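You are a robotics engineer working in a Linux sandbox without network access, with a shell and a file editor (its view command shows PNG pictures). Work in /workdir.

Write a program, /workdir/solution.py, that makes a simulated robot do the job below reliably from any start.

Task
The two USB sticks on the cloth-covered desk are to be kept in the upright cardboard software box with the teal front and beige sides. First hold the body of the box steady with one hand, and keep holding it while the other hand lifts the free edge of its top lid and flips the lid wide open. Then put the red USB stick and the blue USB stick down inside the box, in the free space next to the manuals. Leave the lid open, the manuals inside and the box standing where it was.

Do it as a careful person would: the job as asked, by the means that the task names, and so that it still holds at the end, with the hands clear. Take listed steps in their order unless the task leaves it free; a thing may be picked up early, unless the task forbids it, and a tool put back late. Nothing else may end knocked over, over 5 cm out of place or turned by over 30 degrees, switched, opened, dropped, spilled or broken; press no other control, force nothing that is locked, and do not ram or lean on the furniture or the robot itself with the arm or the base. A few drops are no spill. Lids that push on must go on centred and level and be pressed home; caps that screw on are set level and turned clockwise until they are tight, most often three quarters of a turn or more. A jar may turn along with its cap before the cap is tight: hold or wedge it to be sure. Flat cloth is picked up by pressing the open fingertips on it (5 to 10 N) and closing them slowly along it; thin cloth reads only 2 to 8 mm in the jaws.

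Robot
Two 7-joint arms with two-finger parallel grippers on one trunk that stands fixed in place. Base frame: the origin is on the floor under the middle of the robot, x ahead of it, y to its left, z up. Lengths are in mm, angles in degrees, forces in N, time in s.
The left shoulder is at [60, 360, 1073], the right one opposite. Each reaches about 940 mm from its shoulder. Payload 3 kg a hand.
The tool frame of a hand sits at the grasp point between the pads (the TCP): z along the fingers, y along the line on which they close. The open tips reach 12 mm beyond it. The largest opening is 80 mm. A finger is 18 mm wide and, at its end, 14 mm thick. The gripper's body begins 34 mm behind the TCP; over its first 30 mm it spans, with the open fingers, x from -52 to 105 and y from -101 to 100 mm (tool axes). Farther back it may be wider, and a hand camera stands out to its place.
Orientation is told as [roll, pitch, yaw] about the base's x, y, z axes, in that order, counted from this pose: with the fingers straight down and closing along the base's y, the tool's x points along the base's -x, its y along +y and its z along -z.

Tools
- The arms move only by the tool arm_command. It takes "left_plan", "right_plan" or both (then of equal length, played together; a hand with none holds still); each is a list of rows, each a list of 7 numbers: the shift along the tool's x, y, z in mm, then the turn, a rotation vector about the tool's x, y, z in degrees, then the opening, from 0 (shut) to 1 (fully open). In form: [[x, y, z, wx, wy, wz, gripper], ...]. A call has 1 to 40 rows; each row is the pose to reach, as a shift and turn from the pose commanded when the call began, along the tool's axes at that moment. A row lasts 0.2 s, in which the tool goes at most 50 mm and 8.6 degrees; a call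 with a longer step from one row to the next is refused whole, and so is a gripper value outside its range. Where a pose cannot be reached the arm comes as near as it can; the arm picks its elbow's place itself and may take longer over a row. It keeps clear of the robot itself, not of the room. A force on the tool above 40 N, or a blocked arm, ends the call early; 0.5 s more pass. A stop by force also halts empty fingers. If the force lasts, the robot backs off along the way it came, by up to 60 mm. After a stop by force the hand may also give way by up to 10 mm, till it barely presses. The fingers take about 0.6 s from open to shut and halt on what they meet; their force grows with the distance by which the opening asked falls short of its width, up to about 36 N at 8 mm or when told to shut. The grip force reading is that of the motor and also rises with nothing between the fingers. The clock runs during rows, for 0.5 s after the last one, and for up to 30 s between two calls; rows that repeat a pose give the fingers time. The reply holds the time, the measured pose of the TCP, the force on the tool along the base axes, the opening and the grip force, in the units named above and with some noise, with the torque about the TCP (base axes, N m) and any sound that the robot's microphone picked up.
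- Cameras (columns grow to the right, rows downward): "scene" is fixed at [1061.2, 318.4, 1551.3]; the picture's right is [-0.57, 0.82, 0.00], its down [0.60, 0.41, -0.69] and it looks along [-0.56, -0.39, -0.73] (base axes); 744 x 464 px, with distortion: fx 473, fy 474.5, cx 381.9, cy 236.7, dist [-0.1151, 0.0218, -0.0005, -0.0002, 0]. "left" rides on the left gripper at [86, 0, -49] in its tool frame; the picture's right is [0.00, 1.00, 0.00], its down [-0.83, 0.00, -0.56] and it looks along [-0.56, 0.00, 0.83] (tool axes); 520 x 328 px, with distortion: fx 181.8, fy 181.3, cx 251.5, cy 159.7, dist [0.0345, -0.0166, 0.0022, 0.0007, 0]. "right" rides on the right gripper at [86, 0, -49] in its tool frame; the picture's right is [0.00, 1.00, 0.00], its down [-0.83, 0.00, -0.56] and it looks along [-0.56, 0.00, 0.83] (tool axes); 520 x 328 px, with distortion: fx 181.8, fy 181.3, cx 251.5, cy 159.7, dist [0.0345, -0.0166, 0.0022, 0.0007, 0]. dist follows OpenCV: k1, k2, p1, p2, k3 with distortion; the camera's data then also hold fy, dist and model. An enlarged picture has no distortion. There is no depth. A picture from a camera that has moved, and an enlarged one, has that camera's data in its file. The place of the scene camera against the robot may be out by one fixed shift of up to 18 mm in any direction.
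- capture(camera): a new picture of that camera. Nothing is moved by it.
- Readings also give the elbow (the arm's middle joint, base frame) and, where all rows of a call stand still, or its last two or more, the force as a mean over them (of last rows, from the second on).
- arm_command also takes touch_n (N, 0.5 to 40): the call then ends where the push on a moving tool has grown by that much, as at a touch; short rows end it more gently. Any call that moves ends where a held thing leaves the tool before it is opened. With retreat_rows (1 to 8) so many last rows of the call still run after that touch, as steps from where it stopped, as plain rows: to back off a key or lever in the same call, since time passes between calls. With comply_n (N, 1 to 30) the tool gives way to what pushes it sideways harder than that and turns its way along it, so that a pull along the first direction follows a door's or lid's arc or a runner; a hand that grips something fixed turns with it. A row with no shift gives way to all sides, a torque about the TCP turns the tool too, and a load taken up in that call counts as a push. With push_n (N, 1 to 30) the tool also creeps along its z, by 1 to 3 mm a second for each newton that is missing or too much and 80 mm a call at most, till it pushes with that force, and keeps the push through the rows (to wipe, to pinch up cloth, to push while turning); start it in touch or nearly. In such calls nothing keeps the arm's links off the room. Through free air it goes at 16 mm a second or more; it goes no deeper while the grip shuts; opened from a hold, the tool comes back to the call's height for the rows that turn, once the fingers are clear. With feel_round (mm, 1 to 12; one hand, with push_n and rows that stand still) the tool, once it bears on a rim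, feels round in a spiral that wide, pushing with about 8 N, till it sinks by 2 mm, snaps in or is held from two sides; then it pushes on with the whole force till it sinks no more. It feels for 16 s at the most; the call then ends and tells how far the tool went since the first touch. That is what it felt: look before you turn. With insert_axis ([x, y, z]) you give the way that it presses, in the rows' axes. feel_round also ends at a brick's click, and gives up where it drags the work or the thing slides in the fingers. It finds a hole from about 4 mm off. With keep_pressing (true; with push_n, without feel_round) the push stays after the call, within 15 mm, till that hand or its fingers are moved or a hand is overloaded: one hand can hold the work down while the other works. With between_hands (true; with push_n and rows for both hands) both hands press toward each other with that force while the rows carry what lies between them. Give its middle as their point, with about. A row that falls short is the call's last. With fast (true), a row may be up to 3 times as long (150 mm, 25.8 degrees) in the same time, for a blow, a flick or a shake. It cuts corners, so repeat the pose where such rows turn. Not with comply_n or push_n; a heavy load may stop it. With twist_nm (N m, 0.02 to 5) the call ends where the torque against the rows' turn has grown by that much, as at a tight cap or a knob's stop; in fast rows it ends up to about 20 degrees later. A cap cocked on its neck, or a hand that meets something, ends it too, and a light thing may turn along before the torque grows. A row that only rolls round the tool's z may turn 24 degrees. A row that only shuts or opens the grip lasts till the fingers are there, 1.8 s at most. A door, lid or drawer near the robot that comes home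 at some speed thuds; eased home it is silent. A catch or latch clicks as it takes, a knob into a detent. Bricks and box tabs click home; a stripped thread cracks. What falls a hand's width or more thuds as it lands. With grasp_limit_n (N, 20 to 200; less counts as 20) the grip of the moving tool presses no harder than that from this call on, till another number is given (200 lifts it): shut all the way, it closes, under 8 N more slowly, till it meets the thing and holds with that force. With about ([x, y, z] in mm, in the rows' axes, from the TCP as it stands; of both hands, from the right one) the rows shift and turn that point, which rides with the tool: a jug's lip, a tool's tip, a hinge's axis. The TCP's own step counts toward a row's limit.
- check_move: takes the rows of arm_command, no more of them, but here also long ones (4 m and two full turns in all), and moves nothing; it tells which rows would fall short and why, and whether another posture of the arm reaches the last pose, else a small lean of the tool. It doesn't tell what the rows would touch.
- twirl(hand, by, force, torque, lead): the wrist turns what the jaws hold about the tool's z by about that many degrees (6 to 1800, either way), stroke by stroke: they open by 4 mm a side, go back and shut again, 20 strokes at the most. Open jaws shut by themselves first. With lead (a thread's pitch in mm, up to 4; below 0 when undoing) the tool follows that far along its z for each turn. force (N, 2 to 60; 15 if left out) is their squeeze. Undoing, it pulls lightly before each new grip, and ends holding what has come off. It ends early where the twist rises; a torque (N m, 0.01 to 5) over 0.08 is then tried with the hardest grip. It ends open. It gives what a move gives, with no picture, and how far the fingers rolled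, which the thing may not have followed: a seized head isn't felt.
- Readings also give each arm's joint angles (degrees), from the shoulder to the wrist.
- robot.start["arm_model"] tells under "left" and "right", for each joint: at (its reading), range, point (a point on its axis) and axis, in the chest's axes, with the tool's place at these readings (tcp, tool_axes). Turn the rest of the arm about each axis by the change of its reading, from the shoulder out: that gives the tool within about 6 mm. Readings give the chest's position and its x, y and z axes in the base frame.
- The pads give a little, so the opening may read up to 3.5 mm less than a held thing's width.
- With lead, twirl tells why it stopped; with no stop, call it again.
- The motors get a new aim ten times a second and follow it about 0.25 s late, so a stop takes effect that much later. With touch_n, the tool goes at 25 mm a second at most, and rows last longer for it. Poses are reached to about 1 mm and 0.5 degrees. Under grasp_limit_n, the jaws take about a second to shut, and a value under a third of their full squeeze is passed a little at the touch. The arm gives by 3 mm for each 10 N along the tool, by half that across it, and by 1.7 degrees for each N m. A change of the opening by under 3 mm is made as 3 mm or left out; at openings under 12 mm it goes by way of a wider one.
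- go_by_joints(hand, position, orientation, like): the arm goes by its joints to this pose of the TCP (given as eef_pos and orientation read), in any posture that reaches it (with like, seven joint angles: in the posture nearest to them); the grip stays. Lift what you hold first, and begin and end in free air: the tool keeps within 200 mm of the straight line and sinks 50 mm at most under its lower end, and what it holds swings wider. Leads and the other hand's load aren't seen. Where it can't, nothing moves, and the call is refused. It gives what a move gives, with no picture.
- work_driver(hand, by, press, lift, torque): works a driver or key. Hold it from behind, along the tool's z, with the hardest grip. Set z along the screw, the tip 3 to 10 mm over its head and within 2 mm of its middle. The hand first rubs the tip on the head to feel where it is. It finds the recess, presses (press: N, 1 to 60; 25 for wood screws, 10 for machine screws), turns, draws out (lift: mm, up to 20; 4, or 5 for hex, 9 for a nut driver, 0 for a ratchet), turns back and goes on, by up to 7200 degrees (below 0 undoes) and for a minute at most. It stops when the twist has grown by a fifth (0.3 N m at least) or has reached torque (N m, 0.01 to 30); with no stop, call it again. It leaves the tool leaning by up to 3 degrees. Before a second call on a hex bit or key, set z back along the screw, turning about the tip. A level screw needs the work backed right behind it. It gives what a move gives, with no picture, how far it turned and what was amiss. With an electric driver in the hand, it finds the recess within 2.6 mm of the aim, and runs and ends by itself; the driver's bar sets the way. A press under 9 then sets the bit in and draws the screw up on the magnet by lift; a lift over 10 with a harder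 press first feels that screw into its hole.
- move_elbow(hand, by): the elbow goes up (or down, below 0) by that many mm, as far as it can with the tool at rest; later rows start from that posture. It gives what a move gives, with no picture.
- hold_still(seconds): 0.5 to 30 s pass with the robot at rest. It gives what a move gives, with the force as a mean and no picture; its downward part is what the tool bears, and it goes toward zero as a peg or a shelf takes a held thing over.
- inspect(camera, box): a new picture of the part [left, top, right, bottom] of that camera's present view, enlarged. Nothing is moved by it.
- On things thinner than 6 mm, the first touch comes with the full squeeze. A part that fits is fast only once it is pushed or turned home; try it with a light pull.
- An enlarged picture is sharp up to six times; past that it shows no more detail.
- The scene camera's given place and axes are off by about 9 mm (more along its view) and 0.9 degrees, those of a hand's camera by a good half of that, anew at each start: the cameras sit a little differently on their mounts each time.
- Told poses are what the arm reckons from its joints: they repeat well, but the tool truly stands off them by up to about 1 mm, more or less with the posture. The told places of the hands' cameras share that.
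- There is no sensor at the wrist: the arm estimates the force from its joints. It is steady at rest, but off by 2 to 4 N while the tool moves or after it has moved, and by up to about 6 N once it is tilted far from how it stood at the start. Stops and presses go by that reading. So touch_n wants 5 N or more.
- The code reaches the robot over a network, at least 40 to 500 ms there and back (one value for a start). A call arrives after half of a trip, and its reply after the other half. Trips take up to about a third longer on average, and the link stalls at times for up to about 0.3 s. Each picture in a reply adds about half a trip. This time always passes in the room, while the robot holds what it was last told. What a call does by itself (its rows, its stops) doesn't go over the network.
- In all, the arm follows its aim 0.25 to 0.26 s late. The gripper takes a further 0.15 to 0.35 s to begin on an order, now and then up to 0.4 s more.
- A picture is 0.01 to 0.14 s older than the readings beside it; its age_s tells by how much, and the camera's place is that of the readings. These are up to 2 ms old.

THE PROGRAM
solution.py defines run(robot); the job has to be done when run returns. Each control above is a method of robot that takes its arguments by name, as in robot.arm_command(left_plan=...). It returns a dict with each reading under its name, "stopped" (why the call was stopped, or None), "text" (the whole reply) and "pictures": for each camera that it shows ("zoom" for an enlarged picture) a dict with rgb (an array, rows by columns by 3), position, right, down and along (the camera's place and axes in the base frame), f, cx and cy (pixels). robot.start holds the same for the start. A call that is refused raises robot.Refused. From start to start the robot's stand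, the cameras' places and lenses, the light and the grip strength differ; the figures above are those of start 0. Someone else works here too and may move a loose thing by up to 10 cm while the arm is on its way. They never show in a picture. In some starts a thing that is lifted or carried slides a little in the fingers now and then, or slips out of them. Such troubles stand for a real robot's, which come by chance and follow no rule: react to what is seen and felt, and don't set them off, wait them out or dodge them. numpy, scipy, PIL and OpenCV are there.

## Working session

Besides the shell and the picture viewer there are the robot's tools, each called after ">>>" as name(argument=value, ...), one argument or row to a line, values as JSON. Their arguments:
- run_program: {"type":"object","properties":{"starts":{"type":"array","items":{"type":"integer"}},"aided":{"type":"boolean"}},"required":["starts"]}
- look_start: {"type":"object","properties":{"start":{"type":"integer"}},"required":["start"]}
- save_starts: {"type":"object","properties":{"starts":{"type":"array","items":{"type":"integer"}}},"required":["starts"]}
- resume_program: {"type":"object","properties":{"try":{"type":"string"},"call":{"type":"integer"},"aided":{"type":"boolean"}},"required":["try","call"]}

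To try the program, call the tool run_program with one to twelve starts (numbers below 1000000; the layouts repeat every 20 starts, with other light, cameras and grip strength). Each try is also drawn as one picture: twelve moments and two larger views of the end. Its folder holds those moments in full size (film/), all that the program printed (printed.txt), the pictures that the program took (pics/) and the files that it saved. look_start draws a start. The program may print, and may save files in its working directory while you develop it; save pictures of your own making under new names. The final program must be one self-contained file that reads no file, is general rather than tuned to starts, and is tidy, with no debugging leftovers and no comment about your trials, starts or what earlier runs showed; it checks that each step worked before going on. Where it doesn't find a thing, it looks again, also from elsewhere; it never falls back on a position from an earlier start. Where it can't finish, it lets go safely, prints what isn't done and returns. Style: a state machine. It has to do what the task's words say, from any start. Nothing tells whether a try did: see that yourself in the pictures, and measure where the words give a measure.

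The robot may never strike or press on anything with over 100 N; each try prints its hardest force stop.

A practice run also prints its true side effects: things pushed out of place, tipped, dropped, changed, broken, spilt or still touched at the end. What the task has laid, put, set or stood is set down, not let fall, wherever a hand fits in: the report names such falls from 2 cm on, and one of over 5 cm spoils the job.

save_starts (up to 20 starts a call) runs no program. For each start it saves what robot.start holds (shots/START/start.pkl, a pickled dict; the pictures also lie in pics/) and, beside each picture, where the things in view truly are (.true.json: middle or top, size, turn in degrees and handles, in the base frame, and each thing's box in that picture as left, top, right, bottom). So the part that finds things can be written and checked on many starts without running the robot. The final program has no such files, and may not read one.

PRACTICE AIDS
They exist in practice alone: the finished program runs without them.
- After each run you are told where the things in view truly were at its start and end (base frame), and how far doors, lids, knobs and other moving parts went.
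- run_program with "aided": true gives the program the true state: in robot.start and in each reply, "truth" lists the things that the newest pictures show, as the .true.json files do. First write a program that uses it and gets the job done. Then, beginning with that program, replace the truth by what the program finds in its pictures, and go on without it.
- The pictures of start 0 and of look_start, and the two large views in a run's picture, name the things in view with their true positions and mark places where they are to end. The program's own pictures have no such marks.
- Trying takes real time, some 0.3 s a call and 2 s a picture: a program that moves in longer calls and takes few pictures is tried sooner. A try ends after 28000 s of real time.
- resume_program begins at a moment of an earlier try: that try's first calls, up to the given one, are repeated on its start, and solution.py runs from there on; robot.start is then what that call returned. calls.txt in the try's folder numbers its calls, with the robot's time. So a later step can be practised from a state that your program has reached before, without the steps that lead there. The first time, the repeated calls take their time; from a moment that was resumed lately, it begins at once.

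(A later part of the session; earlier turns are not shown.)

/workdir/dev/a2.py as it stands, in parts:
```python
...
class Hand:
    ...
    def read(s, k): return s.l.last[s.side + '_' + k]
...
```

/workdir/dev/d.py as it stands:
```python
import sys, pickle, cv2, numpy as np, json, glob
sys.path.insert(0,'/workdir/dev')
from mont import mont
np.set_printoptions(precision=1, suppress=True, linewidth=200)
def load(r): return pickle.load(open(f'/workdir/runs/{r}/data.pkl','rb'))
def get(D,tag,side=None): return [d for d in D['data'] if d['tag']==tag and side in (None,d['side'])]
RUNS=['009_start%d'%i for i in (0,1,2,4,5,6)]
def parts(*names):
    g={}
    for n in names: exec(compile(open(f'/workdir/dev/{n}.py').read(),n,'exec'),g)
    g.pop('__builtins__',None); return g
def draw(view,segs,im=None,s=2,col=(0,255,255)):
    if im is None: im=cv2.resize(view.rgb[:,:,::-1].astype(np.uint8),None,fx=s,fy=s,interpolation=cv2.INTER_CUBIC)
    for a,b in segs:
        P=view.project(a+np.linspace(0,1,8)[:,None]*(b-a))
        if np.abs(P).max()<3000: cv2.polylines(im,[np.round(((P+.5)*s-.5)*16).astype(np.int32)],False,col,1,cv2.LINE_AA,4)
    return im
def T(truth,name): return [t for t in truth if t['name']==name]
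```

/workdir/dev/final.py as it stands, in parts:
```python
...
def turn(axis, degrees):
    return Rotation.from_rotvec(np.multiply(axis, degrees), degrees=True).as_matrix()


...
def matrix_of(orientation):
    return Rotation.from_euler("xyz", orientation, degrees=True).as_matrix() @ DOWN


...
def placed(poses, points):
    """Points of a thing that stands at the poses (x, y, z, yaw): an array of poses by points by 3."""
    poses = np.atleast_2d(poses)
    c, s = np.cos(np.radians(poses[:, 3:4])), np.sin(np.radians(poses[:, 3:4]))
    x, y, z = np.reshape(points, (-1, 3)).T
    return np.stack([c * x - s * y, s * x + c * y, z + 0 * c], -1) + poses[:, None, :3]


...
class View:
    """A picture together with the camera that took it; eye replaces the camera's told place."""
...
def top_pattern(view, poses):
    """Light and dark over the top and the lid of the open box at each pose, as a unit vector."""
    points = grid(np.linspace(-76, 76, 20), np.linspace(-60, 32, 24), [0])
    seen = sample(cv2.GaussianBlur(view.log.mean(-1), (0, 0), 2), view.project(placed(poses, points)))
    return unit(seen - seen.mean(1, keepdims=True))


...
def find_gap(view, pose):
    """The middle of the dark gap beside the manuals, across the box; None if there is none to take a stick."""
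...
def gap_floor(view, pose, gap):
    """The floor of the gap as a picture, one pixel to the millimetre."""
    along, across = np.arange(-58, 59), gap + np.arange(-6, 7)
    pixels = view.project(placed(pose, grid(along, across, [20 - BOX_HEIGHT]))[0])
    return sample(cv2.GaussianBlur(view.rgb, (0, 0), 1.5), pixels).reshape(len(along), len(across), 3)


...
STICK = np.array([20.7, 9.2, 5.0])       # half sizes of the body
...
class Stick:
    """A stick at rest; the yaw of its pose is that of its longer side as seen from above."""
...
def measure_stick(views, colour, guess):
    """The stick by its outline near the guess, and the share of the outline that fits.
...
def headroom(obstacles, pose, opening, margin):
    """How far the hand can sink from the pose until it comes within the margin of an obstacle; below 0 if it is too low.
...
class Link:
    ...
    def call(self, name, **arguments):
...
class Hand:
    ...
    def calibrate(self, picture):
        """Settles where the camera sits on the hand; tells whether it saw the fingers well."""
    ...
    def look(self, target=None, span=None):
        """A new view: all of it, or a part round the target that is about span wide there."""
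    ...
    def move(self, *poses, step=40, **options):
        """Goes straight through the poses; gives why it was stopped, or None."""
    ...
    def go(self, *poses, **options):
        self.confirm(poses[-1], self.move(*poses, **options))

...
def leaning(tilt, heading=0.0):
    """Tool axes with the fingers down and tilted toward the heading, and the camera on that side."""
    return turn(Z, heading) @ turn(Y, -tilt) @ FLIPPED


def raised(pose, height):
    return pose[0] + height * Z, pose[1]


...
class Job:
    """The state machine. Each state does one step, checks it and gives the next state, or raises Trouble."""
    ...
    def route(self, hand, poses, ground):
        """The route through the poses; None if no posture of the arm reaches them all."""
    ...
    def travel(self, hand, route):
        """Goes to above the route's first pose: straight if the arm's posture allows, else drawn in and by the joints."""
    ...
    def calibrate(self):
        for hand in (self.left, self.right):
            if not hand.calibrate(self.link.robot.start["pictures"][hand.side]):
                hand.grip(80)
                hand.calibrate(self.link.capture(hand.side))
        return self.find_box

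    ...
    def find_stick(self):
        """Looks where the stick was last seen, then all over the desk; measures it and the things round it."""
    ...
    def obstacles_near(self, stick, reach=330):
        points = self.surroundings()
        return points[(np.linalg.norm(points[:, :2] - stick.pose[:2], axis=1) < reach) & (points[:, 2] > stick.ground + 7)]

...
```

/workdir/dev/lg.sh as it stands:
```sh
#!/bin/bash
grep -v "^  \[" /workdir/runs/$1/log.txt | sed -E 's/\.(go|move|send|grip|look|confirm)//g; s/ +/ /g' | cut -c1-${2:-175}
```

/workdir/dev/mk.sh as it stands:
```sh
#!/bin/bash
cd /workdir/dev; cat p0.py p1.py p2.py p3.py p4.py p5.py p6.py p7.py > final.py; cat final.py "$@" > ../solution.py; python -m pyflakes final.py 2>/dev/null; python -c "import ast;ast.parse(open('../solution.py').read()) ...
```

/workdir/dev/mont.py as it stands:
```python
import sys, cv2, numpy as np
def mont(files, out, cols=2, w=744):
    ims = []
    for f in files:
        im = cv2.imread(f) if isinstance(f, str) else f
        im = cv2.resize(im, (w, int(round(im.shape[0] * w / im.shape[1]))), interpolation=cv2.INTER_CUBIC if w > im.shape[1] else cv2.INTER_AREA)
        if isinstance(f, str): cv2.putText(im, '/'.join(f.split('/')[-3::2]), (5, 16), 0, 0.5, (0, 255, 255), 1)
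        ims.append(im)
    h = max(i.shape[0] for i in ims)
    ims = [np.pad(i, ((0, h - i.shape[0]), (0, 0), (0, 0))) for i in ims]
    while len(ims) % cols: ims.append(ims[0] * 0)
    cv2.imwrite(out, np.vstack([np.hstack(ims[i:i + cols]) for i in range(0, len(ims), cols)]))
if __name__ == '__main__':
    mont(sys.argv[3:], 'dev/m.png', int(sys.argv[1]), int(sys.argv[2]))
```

```bash
cd /workdir && dev/lg.sh 032_start152 230 | grep -v "search_stick\|CHECK_MOVE\|find_stick" | awk '/^t=45/{n++} n>=1' | sed -E 's/lean=\([^G]*\)\)/ /' | head -90; cat dev/t49.py
```

```text
t=450.1 carry.bring ar l [699.3 -38.2 895.3] [-35 -9 -2] F [0 4 0] o 0.0 e [ 324 290 1252] 
>>> carry: dropped
t=451.8 regain ar l [699.9 -37.4 991.4] [-35 -9 -2] F [-1 3 1] o 0.0 e [ 293 296 1293] 
 measure_stick (Stick(pose=([ 749.6, -88.8, 761. , -156.1]), attitude='flat',   0.0s
 measure_stick (Stick(pose=([ 752.8, -92.7, 752.1, -156.2]), attitude='on edge',   0.6s
 measure_stick (Stick(pose=([571.2, 178.4, 757.9, 179.9]), attitude='flat',   0.0s
 measure_stick (Stick(pose=([573.4, 170.7, 767.5, 202.9]), attitude='on edge',   0.5s
 measure_stick (Stick(pose=([ 750.5, -89.4, 758.9, -156.1]), attitude='flat',   0.1s
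 measure_stick (Stick(pose=([ 752.1, -93.2, 755.2, -157. ]), attitude='on edge',   0.7s
 measure_stick (Stick(pose=([568.4, 182.1, 753.8, 179.7]), attitude='flat',   0.1s
 measure_stick (Stick(pose=([570.2, 174.8, 761.4, 179.9]), attitude='on edge',   0.6s
 measure_stick (Stick(pose=([750.9, -89.2, 753.1, 23.7]), attitude='flat',   0.1s
 raised_points 1885 1.9s
 PLAN Stick(pose=array([750.9, -89.2, 753.1, 23.7]), attitude='flat',   Grasp(side='left', quarter=3, tilt=35, skew=-12, roll=0, behind=4.5) [ 39.5 42.
t=514.9 pick.travel ar l [ 730.6 -17.4 1091.8] [ 0 25 147] F [0 4 0] o 0.0 e [ 299 333 1293] 
t=522.5 pick.travel go l [ 749. -85.5 1095.4] [ 0 35 102] F [0 2 0] o 0.0 e [ 284 207 1255] 
t=533.9 pick ar l [749. -85.5 834. ] [ 0 35 102] F [0 3 3] o 79.6 e [ 319 182 1161] 
 measure_stick (Stick(pose=([752. , -89.7, 756.6, 24.1]), attitude='flat',   0.6s
t=537.7 pick ar l [749.6 -84.7 808.3] [ 0 35 102] F [-1 5 2] o 79.6 e [ 324 182 1144] STOP stopped in row 2 (left hand): the force on the tool changed by as much as was asked; the c 
>>> pick: stopped in row 2 (left hand): the force on the tool changed by as much as was asked; the commanded pose now lies on the row's line, as far along as the tool got
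 measure_stick (Stick(pose=([ 751.2, -90.3, 758.8, -156.1]), attitude='flat',   0.1s
 measure_stick (Stick(pose=([ 752.9, -94. , 754.5, -156.8]), attitude='on edge',   0.8s
 measure_stick (Stick(pose=([568.9, 181.6, 753.5, 179.7]), attitude='flat',   0.1s
 measure_stick (Stick(pose=([570.7, 174.2, 761.1, 179.9]), attitude='on edge',   0.7s
 measure_stick (Stick(pose=([750.9, -89.5, 756.3, 23.8]), attitude='flat',   0.2s
 raised_points 955 2.0s
 PLAN Stick(pose=array([750.9, -89.5, 756.3, 23.8]), attitude='flat',   Grasp(side='left', quarter=3, tilt=40, skew=-12, roll=0, behind=4.5) [ 28.7 38.9
t=595.4 pick.travel ar l [ 731.5 -16.1 1092.7] [ 0 25 147] F [-1 2 -2] o 79.6 e [ 302 336 1291] 
t=603.0 pick.travel go l [ 748.8 -85.3 1096.4] [ 0 40 102] F [-1 4 1] o 79.6 e [ 292 238 1268] 
t=614.3 pick ar l [750.1 -85.4 835.5] [ 0 40 102] F [0 3 1] o 79.6 e [ 339 219 1166] 
 measure_stick (Stick(pose=([751.4, -89.6, 756.4, 24. ]), attitude='flat',   0.0s
t=617.6 pick ar l [749.7 -86.2 809. ] [ 0 40 102] F [-1 5 2] o 79.6 e [ 344 218 1148] STOP stopped in row 2 (left hand): the force on the tool changed by as much as was asked; the c 
>>> pick: stopped in row 2 (left hand): the force on the tool changed by as much as was asked; the commanded pose now lies on the row's line, as far along as the tool got
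 measure_stick (Stick(pose=([ 751.3, -89.5, 758.4, -156.1]), attitude='flat',   0.0s
 measure_stick (Stick(pose=([ 752.9, -93.3, 754.8, -156.9]), attitude='on edge',   0.7s
 measure_stick (Stick(pose=([568.9, 182.3, 753.6, 179.7]), attitude='flat',   0.1s
 measure_stick (Stick(pose=([570.5, 175.1, 760.9, 179.9]), attitude='on edge',   0.6s
 measure_stick (Stick(pose=([751.3, -89.2, 753.7, 23.7]), attitude='flat',   0.1s
 raised_points 1805 2.0s
 PLAN Stick(pose=array([751.3, -89.2, 753.7, 23.7]), attitude='flat',   Grasp(side='left', quarter=3, tilt=35, skew=-12, roll=0, behind=4.5) [ 39.4 42.1
t=674.8 pick.travel ar l [ 732.4 -17.7 1092.9] [ 0 25 147] F [0 3 0] o 79.6 e [ 302 334 1291] 
t=682.4 pick.travel go l [ 749.5 -85.4 1095.5] [ 0 35 102] F [-1 2 1] o 79.6 e [ 285 208 1255] 
t=693.9 pick ar l [749.4 -84.4 834.3] [ 0 35 102] F [0 4 1] o 79.6 e [ 320 183 1161] 
 measure_stick (Stick(pose=([751.4, -89.6, 756.5, 24.1]), attitude='flat',   0.7s
t=697.6 pick ar l [749.7 -85. 808.1] [ 0 35 102] F [0 3 1] o 79.6 e [ 325 183 1143] STOP stopped in row 2 (left hand): the force on the tool changed by as much as was asked; the c 
>>> pick: stopped in row 2 (left hand): the force on the tool changed by as much as was asked; the commanded pose now lies on the row's line, as far along as the tool got
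 measure_stick (Stick(pose=([ 751.1, -89.6, 759.4, -156.1]), attitude='flat',   0.1s
 measure_stick (Stick(pose=([ 752.8, -93.4, 755.3, -156.9]), attitude='on edge',   0.7s
 measure_stick (Stick(pose=([568.8, 182.3, 753.9, 179.8]), attitude='flat',   0.0s
 measure_stick (Stick(pose=([568.9, 180.5, 755.7, 201.8]), attitude='on edge',   0.6s
 measure_stick (Stick(pose=([751.3, -89. , 752.5, 23.7]), attitude='flat',   0.1s
 raised_points 1332 1.8s
 PLAN Stick(pose=array([751.3, -89. , 752.5, 23.7]), attitude='flat',   Grasp(side='left', quarter=3, tilt=40, skew=-12, roll=0, behind=2) [ 28.4 39.5 -
t=755.4 pick.travel ar l [ 731.9 -17.6 1092.5] [ 0 25 147] F [-1 2 0] o 79.6 e [ 302 335 1291] 
t=763.1 pick.travel go l [ 750.6 -87.3 1095.8] [ 0 40 102] F [ 0 2 -1] o 79.6 e [ 293 236 1265] 
t=774.5 pick ar l [750. -85.7 832.6] [ 0 40 102] F [1 3 2] o 79.6 e [ 339 217 1164] 
 measure_stick (Stick(pose=([751.6, -89.4, 756.4, 24.1]), attitude='flat',   0.0s
t=777.6 pick ar l [750.7 -86.7 809.4] [ 1 40 102] F [0 3 1] o 79.6 e [ 343 215 1147] STOP stopped in row 2 (left hand): the force on the tool changed by as much as was asked; the c 
>>> pick: stopped in row 2 (left hand): the force on the tool changed by as much as was asked; the commanded pose now lies on the row's line, as far along as the tool got
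 measure_stick (Stick(pose=([ 750.7, -90. , 759.6, -156.1]), attitude='flat',   0.0s
 measure_stick (Stick(pose=([ 752.6, -93.5, 753.9, -157. ]), attitude='on edge',   0.7s
 measure_stick (Stick(pose=([568.6, 182.1, 753.7, 179.8]), attitude='flat',   0.1s
 measure_stick (Stick(pose=([573.1, 173.2, 762.8, 180. ]), attitude='on edge',   0.6s
 measure_stick (Stick(pose=([751.1, -89.5, 754.9, 23.8]), attitude='flat',   0.1s
 raised_points 1726 2.0s
 PLAN Stick(pose=array([751.1, -89.5, 754.9, 23.8]), attitude='flat',   Grasp(side='left', quarter=3, tilt=40, skew=-12, roll=0, behind=2) [ 28.5 39.4 -0.5 
t=836.4 pick.travel ar l [ 732.2 -16.7 1091.9] [ 0 25 147] F [ 0 4 -2] o 79.6 e [ 301 334 1292] 
t=844.0 pick.travel go l [ 750.8 -87.4 1096.1] [ 0 40 102] F [-1 4 0] o 79.6 e [ 294 237 1265] 
t=855.4 pick ar l [749.7 -87.5 833.8] [ 0 40 102] F [-1 3 4] o 79.6 e [ 340 218 1165] 
 measure_stick (Stick(pose=([751.7, -89.6, 756.1, 24.1]), attitude='flat',   0.0s
t=858.6 pick ar l [750.7 -87.5 810. ] [ 0 40 102] F [-1 4 2] o 79.8 e [ 344 217 1146] STOP stopped in row 2 (left hand): the force on the tool changed by as much as was asked; the c 
>>> pick: stopped in row 2 (left hand): the force on the tool changed by as much as was asked; the commanded pose now lies on the row's line, as far along as the tool got
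 measure_stick (Stick(pose=([ 751.4, -88.7, 759.5, -156. ]), attitude='flat',   0.1s
 measure_stick (Stick(pose=([ 753. , -90.3, 751.7, -160. ]), attitude='on edge',   0.8s
 measure_stick (Stick(pose=([569.1, 183.6, 753.6, 179.7]), attitude='flat',   0.1s
 measure_stick (Stick(pose=([570.6, 176.8, 760.5, 179.9]), attitude='on edge',   0.6s
 measure_stick (Stick(pose=([750.4, -89.7, 756.1, 23.7]), attitude='flat',   0.2s
 raised_points 1359 1.9s
 PLAN Stick(pose=array([750.4, -89.7, 756.1, 23.7]), attitude='flat',   Grasp(side='left', quarter=3, tilt=35, skew=-12, roll=0, behind=4.5) [ 39.6 42. 
t=916.0 pick.travel ar l [ 731.5 -16.6 1093. ] [ 0 25 147] F [-1 2 0] o 79.6 e [ 301 333 1292] 
t=923.6 pick.travel go l [ 748.6 -86. 1095.6] [ 0 35 102] F [ 0 4 -1] o 79.6 e [ 285 210 1256] 
t=934.9 pick ar l [748.2 -84.9 836.9] [ 0 35 102] F [-2 2 1] o 79.6 e [ 320 185 1165] 
 measure_stick (Stick(pose=([751.6, -89.5, 757.3, 24.1]), attitude='flat',   0.7s
t=938.8 pick ar l [750.1 -84.7 807.9] [ 0 35 102] F [0 4 3] o 79.6 e [ 326 184 1144] STOP stopped in row 2 (left hand): the force on the tool changed by as much as was asked; the c 
>>> pick: stopped in row 2 (left hand): the force on the tool changed by as much as was asked; the commanded pose now lies on the row's line, as far along as the tool got
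 measure_stick (Stick(pose=([ 751.5, -90.2, 758.4, -156.1]), attitude='flat',   0.1s
 measure_stick (Stick(pose=([ 749.8, -86.5, 754.8, -156. ]), attitude='on edge',   0.7s
 measure_stick (Stick(pose=([569.3, 181.1, 753.5, 179.8]), attitude='flat',   0.1s
 measure_stick (Stick(pose=([569.5, 179.1, 755.5, 202. ]), attitude='on edge',   0.6s
 measure_stick (Stick(pose=([751.2, -88.9, 754. , 23.6]), attitude='flat',   0.1s
from d import *
exec(open('final.py').read())
run,idx=sys.argv[1],list(map(int,sys.argv[3:])); cols=int(sys.argv[2])
D=load(run); ims=[]
for i in idx:
    d=D['data'][i]; im=np.ascontiguousarray(np.asarray(d['cam']['rgb'])[:,:,::-1]); cv2.putText(im,f'{i} {d["tag"][-20:]}',(4,14),0,.45,(0,255,255),1); ims.append(im)
mont(ims,'m.png',cols,520)
```

```bash
cd /workdir && grep -n "^  \[\|STOP\|>>>" runs/032_start151/log.txt | grep -B3 "in row 2 (left hand): the force" | cut -c1-120 | head -30; grep -n "^  \[\|STOP\|>>>" runs/032_start152/log.txt | grep -B3 "STOP stopped in row 2 (left hand): the force" | cut -c1-120 | head -30
```

```text
504:  [141] find_stick.look_closely inspect left
506:  [142] find_stick.look_closely inspect left
514:  [144] pick inspect left
516:t=485.3 pick ar l [571.7 110.2 799.6] [   0   28 -148] F [ 1 -1  2] o 35.1 e [ 304  343 1289] STOP stopped in row 2 
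517:>>> pick: stopped in row 2 (left hand): the force on the tool changed by as much as was asked; the commanded pose no
--
536:  [151] find_stick.look_closely inspect left
543:  [153] pick inspect left
546:  [154] pick inspect left
548:t=518.4 pick ar l [586.4 119.4 794.8] [ 0 28 44] F [-1  0  1] o 35.1 e [ 310  307 1276] STOP stopped in row 2 (left 
549:>>> pick: stopped in row 2 (left hand): the force on the tool changed by as much as was asked; the commanded pose no
--
566:  [160] find_stick.look_closely inspect left
568:  [161] find_stick.look_closely inspect left
576:  [163] pick inspect left
578:t=552.9 pick ar l [572.8 109.4 799.8] [   0   35 -147] F [-1  1  3] o 35.1 e [ 269  266 1306] STOP stopped in row 2 
579:>>> pick: stopped in row 2 (left hand): the force on the tool changed by as much as was asked; the commanded pose no
393:  [111] find_stick.look_closely inspect left
395:  [112] find_stick.look_closely inspect left
403:  [114] pick inspect left
405:t=537.7 pick ar l [749.6 -84.7 808.3] [  0  35 102] F [-1  5  2] o 79.6 e [ 324  182 1144] STOP stopped in row 2 (le
--
426:  [121] find_stick.look_closely inspect left
428:  [122] find_stick.look_closely inspect left
436:  [124] pick inspect left
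438:t=617.6 pick ar l [749.7 -86.2 809. ] [  0  40 102] F [-1  5  2] o 79.6 e [ 344  218 1148] STOP stopped in row 2 (le
--
459:  [131] find_stick.look_closely inspect left
461:  [132] find_stick.look_closely inspect left
469:  [134] pick inspect left
471:t=697.6 pick ar l [749.7 -85.  808.1] [  0  35 102] F [0 3 1] o 79.6 e [ 325  183 1143] STOP stopped in row 2 (left 
--
492:  [141] find_stick.look_closely inspect left
494:  [142] find_stick.look_closely inspect left
502:  [144] pick inspect left
504:t=777.6 pick ar l [750.7 -86.7 809.4] [  1  40 102] F [0 3 1] o 79.6 e [ 343  215 1147] STOP stopped in row 2 (left 
--
525:  [151] find_stick.look_closely inspect left
527:  [152] find_stick.look_closely inspect left
535:  [154] pick inspect left
537:t=858.6 pick ar l [750.7 -87.5 810. ] [  0  40 102] F [-1  4  2] o 79.8 e [ 344  217 1146] STOP stopped in row 2 (le
--
558:  [161] find_stick.look_closely inspect left
560:  [162] find_stick.look_closely inspect left
568:  [164] pick inspect left
570:t=938.8 pick ar l [750.1 -84.7 807.9] [  0  35 102] F [0 4 3] o 79.6 e [ 326  184 1144] STOP stopped in row 2 (left 
--
```

```bash
cd /workdir/dev && python t49.py 032_start151 3 137 138 139 141 144 154 && cp m.png m1.png && python t49.py 032_start152 3 107 108 109 111 114 124 && cp m.png m2.png && python - <<'E'
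import cv2,numpy as np
a,b=cv2.imread('m1.png'),cv2.imread('m2.png'); cv2.imwrite('m.png',np.vstack([a,b]))
E
```

```text
(no output)
```

View /workdir/dev/m.png

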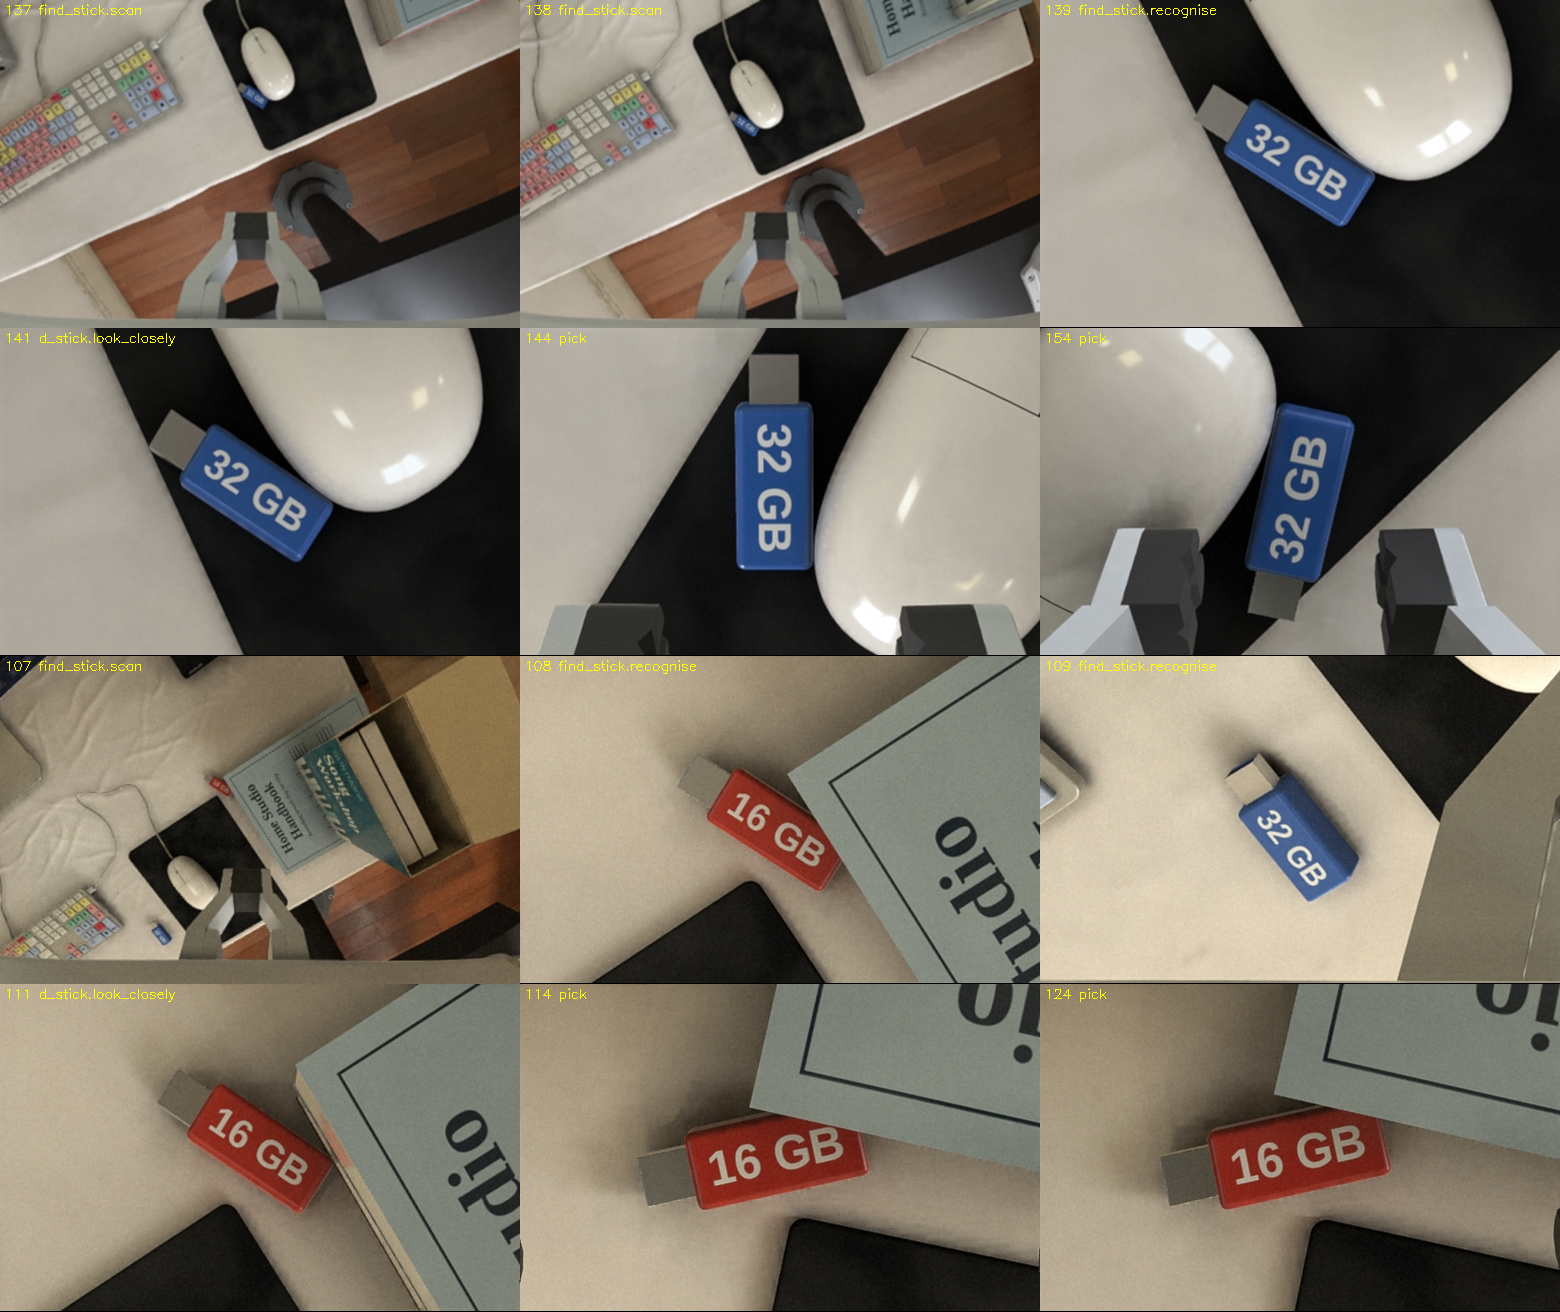

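```bash
cd /workdir/dev && head -c 1500 x1.py; echo ------; head -c 1200 x3.py; echo -----; head -c 1500 x5.py; echo -----; cat d.py; echo ----; cat x7.py; echo; grep -n "" ../runs/032_start152/calls.txt | sed -n 1,6p | cut -c1-200; awk '$0 ~ /45[0-9]\.[0-9]/' ../runs/032_start152/calls.txt | head -8 | cut -c1-160
```

```text
def run(robot):
    np.set_printoptions(precision=1, suppress=True, linewidth=250)
    import pickle
    robot.start['arm_model'] = pickle.load(open('/workdir/shots/0/start.pkl','rb'))['arm_model'] if 'arm_model' not in robot.start else robot.start['arm_model']
    link = Link(robot); h = Hand(link, 'left'); h.asked_opening = 0
    home, qh = h.pose, h.joints
    D = np.column_stack([[0, np.sin(np.radians(28)), -np.cos(np.radians(28))], X, [0, -np.cos(np.radians(28)), -np.sin(np.radians(28))]])
    far = np.array([726.4, -14.3, 1000.4])
    rows = [[*(far - h.point) @ h.axes, *Rotation.from_matrix(h.axes.T @ D).as_rotvec(degrees=True), 0]]
    print(robot.check_move(left_plan=np.array(rows).tolist())['text'][:400])
    for name, p, seed in (('same', far, (-10.6, 44.9, 41.3, 88.1, 47, 44.4, -106.1)), ('a2 posture', far, (9, 42, 22, 81, 56, 47, -103)), ('up30', far + 30 * Z, (9, 42, 22, 81, 56, 47, -103)), ('down60', far - 60 * Z, (9, 42, 22, 81, 56, 47, -103)), ('elbow', far, (25, 35, 0, 88, 65, 50, -115))):
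        q = h.arm.inverse((p, D), seed, centring=0)
        zs = [h.arm.forward(h.joints + x * (q - h.joints))[0][2] for x in np.linspace(0, 1, 21)]
        try:
            t = link.readings['time_s']; h.swing((p, D), q); print(name, 'ok', q, h.joints, 'sink', round(min(zs[0], zs[-1]) - min(zs)), link.readings['time_s'] - t)
            h.swing(home, qh)
        except Trouble as e: print(name, q, 'sink', round(min(zs[0], zs[-1]) - min(zs)), e, h.point)
    t = link.readi------
def run(robot):
    import pickle
    link = Link(robot); L, R = Hand(link, 'left'), Hand(link, 'right'); out = []
    for pl, pr, seeds in ((((780, 200, 900), leaning(55)), ((780, -350, 1040), leaning(60)), ((20, 60, -10, 60, -30, 40, -115), (20, 50, -10, 60, -30, 40, -160))),
                          (((780, 200, 900), leaning(55, -50)), ((780, -60, 900), leaning(45, 10)), ((20, 60, -10, 60, 50, 40, -115), (20, 50, -10, 60, -30, 40, -160)))):
        for h, (p, A), q in zip((L, R), (pl, pr), seeds):
            pose = np.array(p, float), A
            if h is R and p[1] > -100: pose = pose[0] + 170 * Z, A
            try: h.swing(pose, h.arm.inverse(pose, q))
            except Trouble as e: print(e)
        out.append((link.capture('scene'), L.joints, R.joints))
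    pickle.dump((robot.start, out), open('data.pkl', 'wb'))
-----

import os as _os
_rng = np.random.default_rng(int.from_bytes(_os.urandom(4), 'little')); _done = Counter()
_ins = Job.insert
def insert(self):
    h = self.carrier
    if _done[self.colour] < 1:
        _done[self.colour] += 1
        far, near, entry, inside = self.insertion_poses(self.insertion, self.grasp, self.held)
        kind = _rng.choice(['top', 'lid', 'near', 'far'], p=[.4, .2, .25, .15]) if self.colour == 'red' else _rng.choice(['top', 'near', 'far'])
        _p('DROP', kind)
        if kind != 'far': h.go(near)
        if kind in ('top', 'lid'): h.go((entry[0] + [0, 16 if kind == 'top' else -14, 35], entry[1]), (entry[0] + [0, 16 if kind == 'top' else -14, 12], entry[1]), step=20)
        h.grip(35); h.grip(0)
        raise Trouble('dropped')
    return _ins(self)
Job.insert = insert
-----
import sys, pickle, cv2, numpy as np, json, glob
sys.path.insert(0,'/workdir/dev')
from mont import mont
np.set_printoptions(precision=1, suppress=True, linewidth=200)
def load(r): return pickle.load(open(f'/workdir/runs/{r}/data.pkl','rb'))
def get(D,tag,side=None): return [d for d in D['data'] if d['tag']==tag and side in (None,d['side'])]
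RUNS=['009_start%d'%i for i in (0,1,2,4,5,6)]
def parts(*names):
    g={}
    for n in names: exec(compile(open(f'/workdir/dev/{n}.py').read(),n,'exec'),g)
    g.pop('__builtins__',None); return g
def draw(view,segs,im=None,s=2,col=(0,255,255)):
    if im is None: im=cv2.resize(view.rgb[:,:,::-1].astype(np.uint8),None,fx=s,fy=s,interpolation=cv2.INTER_CUBIC)
    for a,b in segs:
        P=view.project(a+np.linspace(0,1,8)[:,None]*(b-a))
        if np.abs(P).max()<3000: cv2.polylines(im,[np.round(((P+.5)*s-.5)*16).astype(np.int32)],False,col,1,cv2.LINE_AA,4)
    return im
def T(truth,name): return [t for t in truth if t['name']==name]
----

import os as _os
_rng = np.random.default_rng(int.from_bytes(_os.urandom(4), 'little')); _done = Counter()
_send = Hand.send
def send(self, path, command='arm_command', **options):
    j = _JOB[0]; st = _state()
    if command == 'arm_command' and st == 'insert' and self is j.carrier and j.carrying and len(path) >= 6 and not options and _done[j.colour] < 1:
        _done[j.colour] = 9
        fine = between([self.pose, *path], 30, 7.5)[1:]
        aim = _rng.uniform(48, 75)
        k = int(np.argmin([abs(local(j.box, q)[1] - aim) for q, a in fine])); point, axes = self.pose
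        shift = turn(Z, j.box[3]) @ Y * (aim - local(j.box, fine[k][0])[1]) + X * _rng.uniform(-40, 10)
        end = (fine[k][0] + shift, fine[k][1])
        way = between([self.pose, end], 30, 7.5)[1:]
        rows = [[*(q - point) @ axes, *Rotation.from_matrix(axes.T @ a).as_rotvec(degrees=True), 0 if i < len(way) + 1 else min(self.opening + 10, 80) / 80] for i, (q, a) in enumerate(way + [end] * 6)]
        self.link.call(command, **{f"{self.side}_plan": np.array(rows).tolist()})
        self.grip(0)
        _p('DROP', st, (self.point - j.box[:3]).round())
        self.asked_opening = 0; return {'stopped': 'dropped'}
    return _send(self, path, command, **options)
Hand.send = send

1:1 0.5 s capture
2:2 1.1 s capture
3:3 1.7 s capture
4:4 7.4 s go_by_joints
5:5 11.3 s arm_command
6:6 11.7 s inspect
242 450.1 s arm_command
243 451.8 s arm_command
244 456.7 s go_by_joints
245 457.8 s arm_command
246 458.2 s capture
247 459.8 s arm_command
```

```bash
cd /workdir/dev && cat > t63.py <<'E'
from d import *
exec(open('final.py').read())
import matplotlib
E
python -c "import matplotlib" ; cat > t63.py <<'E'
from d import *
exec(open('final.py').read())
def draw(pts, st, ground, R=130, k=2):
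    im=np.full((2*R*k,2*R*k,3),255,np.uint8)
    f=lambda p:(int((R-(p[1]-st[1]))*k),int((R-(p[0]-st[0]))*k))
    for p in pts[np.argsort(pts[:,2])]:
        c=cv2.applyColorMap(np.uint8([[np.clip((p[2]-ground)*3.5,0,255)]]),cv2.COLORMAP_JET)[0,0]
        cv2.circle(im,f(p),2,c.tolist(),-1)
    q=placed(st,np.array([(-1,-1,0),(1,-1,0),(1,1,0),(-1,1,0)])*STICK)[0]
    cv2.polylines(im,[np.array([f(p) for p in q])],True,(0,0,0),1)
    return im
ims=[]
for run,idx in (('032_start151',(143,152,162)),('032_start152',(113,123,133))):
    D=load(run)
    for i in idx:
        d=D['data'][i]; assert d['tag']=='obstacles'
        ims.append(draw(d['points'],d['stick'],750))
mont(ims,'m.png',3,520)
E
python t63.py
```

```text
Traceback (most recent call last):
  File "<string>", line 1, in <module>
    import matplotlib
ModuleNotFoundError: No module named 'matplotlib'
```

View /workdir/dev/m.png

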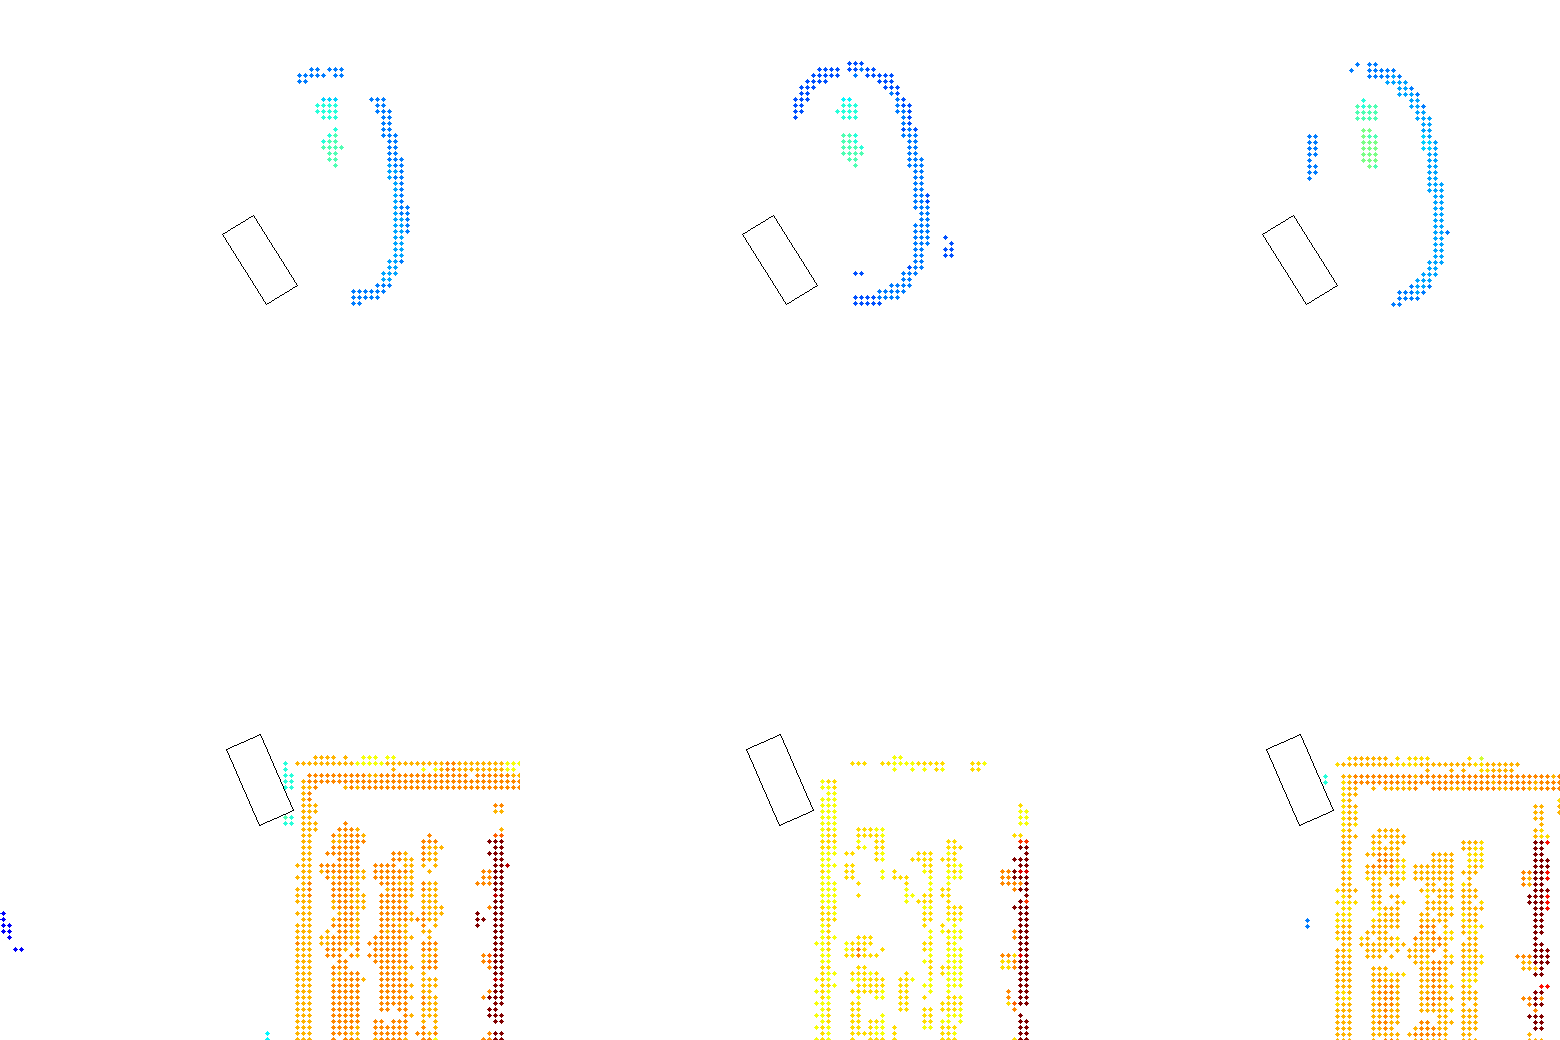

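```bash
cd /workdir/dev && mkdir -p old9 && cp p?.py final.py old9/ && cat > res.py <<'E'

# ---- resume helper: restores the job's state from an earlier run
def restore(robot, name, upto, waiting):
    D = pickle.load(open(f'/workdir/runs/{name}/data.pkl', 'rb')); now = robot.start
    robot.start = D['start']; _JOB[0] = j = Job(robot)
    for h in (j.left, j.right): h.calibrate(D['start']['pictures'][h.side]); h.camera.eye = D['mount'][h.side]
    j.link.readings = now
    for h in (j.left, j.right): h.asked_opening = h.opening
    data = D['data'][:upto]
    def view(d):
        r = d['read']; return View(d['cam'], np.array(r['right_eef_pos']) + matrix_of(r['right_orientation']) @ j.right.camera.eye)
    k = max(i for i, d in enumerate(data) if d['tag'].endswith('look_into_gap.look.call') or 'look_into_gap' in d['tag'])
    j.box, j.lid = data[k]['box'], 163
    j.pattern, j.gap = top_pattern(view(data[k - 1]), j.box)[0], find_gap(view(data[k - 1]), j.box)
    j.floor = gap_floor(view(data[k]), j.box, j.gap)
    j.waiting = list(waiting); j.stowed = [c for c in ('red', 'blue') if c not in waiting]
    for d in data:
        if d['tag'] == 'obstacles': j.first_seen.setdefault('red' if d['stick'][0] > 700 or not j.first_seen else 'blue', (Stick(d['stick'], d['attitude']), d['points'])); j.stick = Stick(d['stick'], d['attitude'])
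    j.desk = 750.
    return j
E
cat > x8.py <<'E'

def run(robot):
    j = restore(robot, '032_start152', 100, ['red', 'blue']); h = j.left
    j.last_seen['red'] = np.array([751., -89, 755]); j.find_stick(); s = j.stick
    axes = leaning(25, -20)
    def pose(st, along=10): return placed(st.pose, [along, 0, 5])[0, 0] - axes @ [-9, 0, 12], axes
    p = pose(s); _p('headroom', headroom(j.obstacles_near(s), p, 0, 3), s.pose)
    j.travel(h, j.route(h, [p], s.ground)); h.asked_opening = 0
    def show(): 
        rep = j.link.call('capture', camera='left'); _p([(t['centre'], t['yaw']) for t in rep['truth'] if t['name'] == 'usb stick'], h.point, j.link.readings['left_contact_force'])
    h.go(raised(p, 70), touch_n=10); show()
    h.go(raised(p, 15), touch_n=10); show()
    _p(h.move(raised(p, -10), step=1, touch_n=6)); show()
    _p(h.move((h.point + [20, 30, 0], h.axes), step=3, push_n=6)); show()
    h.move(raised(h.pose, 60)); show()
    for d, n in (([0, 35, 0], 4), ([-30, 0, 0], 6), ([30, 0, 0], 8)):
        s, share = measure_stick([h.look(h.point - 60 * Z, 130)], 'red', Stick(np.r_[s.pose[:3] + last if (last := getattr(j, 'moved', np.array([20, 30, 0]))) is not None else 0, s.pose[3]], 'flat')); _p(s.pose, share)
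        p = pose(s, 0); j.moved = np.array(d)
        h.go(raised(p, 15), touch_n=10); h.move(raised(p, -10), step=1, touch_n=6); show()
        _p(d, n, h.move((h.point + d, h.axes), step=3, push_n=n)); show()
        h.move(raised(h.pose, 60)); show()
E
./mk.sh wrap.py res.py x8.py; grep "look_into_gap" ../runs/032_start152/log.txt | head -3
```

```text
1579 final.py
  [10] let_go.survey_box.look_into_gap inspect right
  [267] insert.survey_box.look_into_gap inspect right
  [284] insert.survey_box.look_into_gap inspect right
```

>>> resume_program(
  try="032_start152",
  call=243,
  aided=true,
)

```text
start 152: the program ran to its end; ended at 549 s after 53 calls; force stops 1, the hardest at 40 N; side effects: none; picture: runs/033_start152/film.png
truly, at the start (base frame, mm): software box middle [650.0, -239.0, 868.0], turned 180.0 degrees; software box lid middle [650.0, -239.0, 937.0], turned to -0.0 degrees (shut 0.0, open 170.0); usb stick middle [815.0, 0.0, 755.0], turned -90.0 degrees; usb stick middle [575.0, 180.0, 755.0], turned -90.0 degrees; left mouse button middle [660.0, 74.0, 774.0], slid to -0.0 (shut 0.0, open 1.0); right mouse button middle [663.0, 44.0, 774.0], slid to -0.0 (shut 0.0, open 1.0); computer mouse middle [627.0, 55.0, 770.0], turned -84.0 degrees; mouse mat middle [613.0, 32.0, 751.0], turned -90.0 degrees; keypad enter key middle [645.0, 247.0, 759.0], slid to -0.0 (shut 0.0, open 2.0); handbook cover middle [661.0, -220.0, 799.0], turned to -0.0 degrees (shut 0.0, open 175.0); keypad plus key middle [673.0, 248.0, 762.0], slid to -0.0 (shut 0.0, open 2.0); keypad minus key middle [692.0, 249.0, 764.0], slid to -0.0 (shut 0.0, open 2.0); keypad dot key middle [634.0, 265.0, 759.0], slid to -0.0 (shut 0.0, open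 2.0); keypad star key middle [710.0, 250.0, 765.0], slid to -0.0 (shut 0.0, open 2.0); keypad three key middle [653.0, 266.0, 760.0], slid to -0.0 (shut 0.0, open 2.0); keypad six key middle [672.0, 267.0, 762.0], slid to -0.0 (shut 0.0, open 2.0)
truly, at the end (base frame, mm): software box middle [650.0, -240.0, 868.0], turned 179.0 degrees; software box lid middle [649.0, -297.0, 946.0], turned to 163.1 degrees (shut 0.0, open 170.0); usb stick middle [797.0, -54.0, 755.0], turned -77.0 degrees; usb stick middle [575.0, 180.0, 755.0], turned -90.0 degrees; right mouse button middle [664.0, 44.0, 774.0], slid to -0.0 (shut 0.0, open 1.0); mouse cord middle [794.0, 109.0, 753.0]; left mouse button middle [660.0, 74.0, 774.0], slid to -0.0 (shut 0.0, open 1.0); computer mouse middle [627.0, 55.0, 770.0], turned -84.0 degrees; mouse mat middle [613.0, 32.0, 751.0], turned -90.0 degrees; handbook cover middle [661.0, -221.0, 799.0], turned to -0.0 degrees (shut 0.0, open 175.0); handbook middle [661.0, -221.0, 787.0], turned -91.0 degrees; course book middle [660.0, -221.0, 762.0], turned -91.0 degrees; manual middle [650.0, -224.0, 867.0], turned 179.0 degrees; manual middle [650.0, -240.0, 867.0], turned 179.0 degrees; macro four key middle [726.0, 251.0, 767.0], slid to -0.0 (shut 0.0, open 2.0); keypad star key middle [710.0, 250.0, 765.0], slid to -0.0 (shut 0.0, open 2.0)
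truly, parts that move: software box lid turns from 0 (shut) to 170 (open) degrees: -0 at the start, -0 to 163.1 on the way, 163.1 at the end; left mouse button slides from 0 (shut) to 1 (open) mm: -0 at the start, -0 to -0 on the way, -0 at the end; right mouse button slides from 0 (shut) to 1 (open) mm: -0 at the start, -0 to -0 on the way, -0 at the end; keypad enter key slides from 0 (shut) to 2 (open) mm: -0 at the start, -0 to -0 on the way, -0 at the end; handbook cover turns from 0 (shut) to 175 (open) degrees: -0 at the start, -0 to -0 on the way, -0 at the end; keypad plus key slides from 0 (shut) to 2 (open) mm: -0 at the start, -0 to -0 on the way, -0 at the end; keypad minus key slides from 0 (shut) to 2 (open) mm: -0 at the start, -0 to -0 on the way, -0 at the end; keypad dot key slides from 0 (shut) to 2 (open) mm: -0 at the start, -0 to -0 on the way, -0 at the end
headroom -20.225479161850068 [772.5 -88.6 756.9  12.3]
[([779.0, -87.0, 759.0], -137.0), ([575.0, 180.0, 755.0], -90.0)] [786.1 -88.6 846.2] [-0.4, 3.3, 0.5]
[([779.0, -87.0, 759.0], -137.0), ([575.0, 180.0, 755.0], -90.0)] [785.3 -88.3 791.4] [-1.0, 1.2, 1.1]
stopped in row 14 (left hand): the force on the tool changed by as much as was asked; the commanded pose now lies on the row's line, as far along as the tool got
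[([779.0, -88.0, 759.0], 114.0), ([575.0, 180.0, 755.0], -90.0)] [785.5 -88.4 784.1] [-0.9, 3.1, 1.0]
None
[([795.0, -68.0, 759.0], -76.0), ([575.0, 180.0, 755.0], -90.0)] [806.6 -58.7 784.1] [-4.0, 1.3, 3.5]
[([795.0, -68.0, 759.0], -142.0), ([575.0, 180.0, 755.0], -90.0)] [806.  -57.9 841.5] [-0.6, 3.1, 0.3]
[791.3 -53.4 759.4  13.5] 0.27272728
[([795.0, -68.0, 759.0], -76.0), ([575.0, 180.0, 755.0], -90.0)] [794.6 -54.9 784. ] [-0.3, 2.5, -0.5]
[0, 35, 0] 4 None
[([797.0, -54.0, 755.0], -77.0), ([575.0, 180.0, 755.0], -90.0)] [798.5 -20.9 775. ] [-0.2, 4.0, 1.1]
[([797.0, -54.0, 755.0], -77.0), ([575.0, 180.0, 755.0], -90.0)] [799.  -20.1 834.3] [-0.9, 3.0, -0.4]
[791.3 -18.4 759.4  13.5] 0.0
[([797.0, -54.0, 755.0], -77.0), ([575.0, 180.0, 755.0], -90.0)] [793.9 -19.3 769.1] [-0.9, 1.6, 0.6]
[-30, 0, 0] 6 None
[([797.0, -54.0, 755.0], -77.0), ([575.0, 180.0, 755.0], -90.0)] [775.4 -19.2 765.1] [8.7, 5.6, 11.0]
[([797.0, -54.0, 755.0], -77.0), ([575.0, 180.0, 755.0], -90.0)] [769.9 -21.8 816.4] [-0.8, 3.3, 0.6]
[761.1 -20.  759.4  15.1] 0.006449912
[([797.0, -54.0, 755.0], -77.0), ([575.0, 180.0, 755.0], -90.0)] [763.9 -21.5 768.8] [-0.3, 2.9, 0.6]
[30, 0, 0] 8 stopped in row 6 (left hand): the force on the tool passed its limit at 40 N (the readings are from after the stop); the commanded pose is now the measured one
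[([797.0, -54.0, 755.0], -77.0), ([575.0, 180.0, 755.0], -90.0)] [778.  -21.2 765. ] [-1.0, 2.1, -0.9]
[([797.0, -54.0, 755.0], -77.0), ([575.0, 180.0, 755.0], -90.0)] [777.9 -20.7 824.2] [-2.5, 4.1, -0.7]
```

```bash
cd /workdir/dev && cat > x8.py <<'E'

def run(robot):
    j = restore(robot, '032_start152', 100, ['red', 'blue']); h = j.left
    def true():
        rep = j.link.call('capture', camera='left'); t = min((t for t in rep['truth'] if t['name'] == 'usb stick'), key=lambda t: t['centre'][0])
        return np.array(t['centre']), t['yaw']
    c, yaw = np.array([575., 180, 755]), 0
    first = True
    for tilt, heading, along, d, deeper in ((25, 0, 0, (0, -25, 0), 1.5), (25, 0, 0, (0, 25, 0), 2.5), (25, 0, 0, (20, 0, 0), 1.5), (25, 0, 0, (-20, 0, 0), 1.5), (10, 0, 0, (0, -25, 0), 1.5), (35, -90, 0, (0, 25, 0), 2), (35, -90, 10, (0, -25, 0), 2), (10, -90, 10, (0, 25, 0), 2)):
        axes = leaning(tilt, heading)
        p = c + turn(Z, yaw) @ [along - 5, 0, 5] - axes @ [-9, 0, 12], axes
        if first: j.travel(h, j.route(h, [p], 750)); h.asked_opening = 0; first = False
        h.go(raised(p, 70)); h.go(raised(p, 12), touch_n=10)
        s = h.move(raised(p, -8), step=1, touch_n=6); z = h.point[2] - p[0][2]
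        low = raised(h.pose, -deeper); h.move(low); f = j.link.readings['left_contact_force']
        s = h.move((low[0] + d, low[1]), step=3, touch_n=12); f2 = j.link.readings['left_contact_force']
        h.move(raised(h.pose, 70)); c2, y2 = true()
        _p(tilt, heading, along, d, deeper, 'z', round(z, 1), f, f2, bool(s), 'moved', c2 - c, y2); c, yaw = c2, (y2 + 180) % 180 - 90
E
./mk.sh wrap.py res.py x8.py
```

```text
1579 final.py
```

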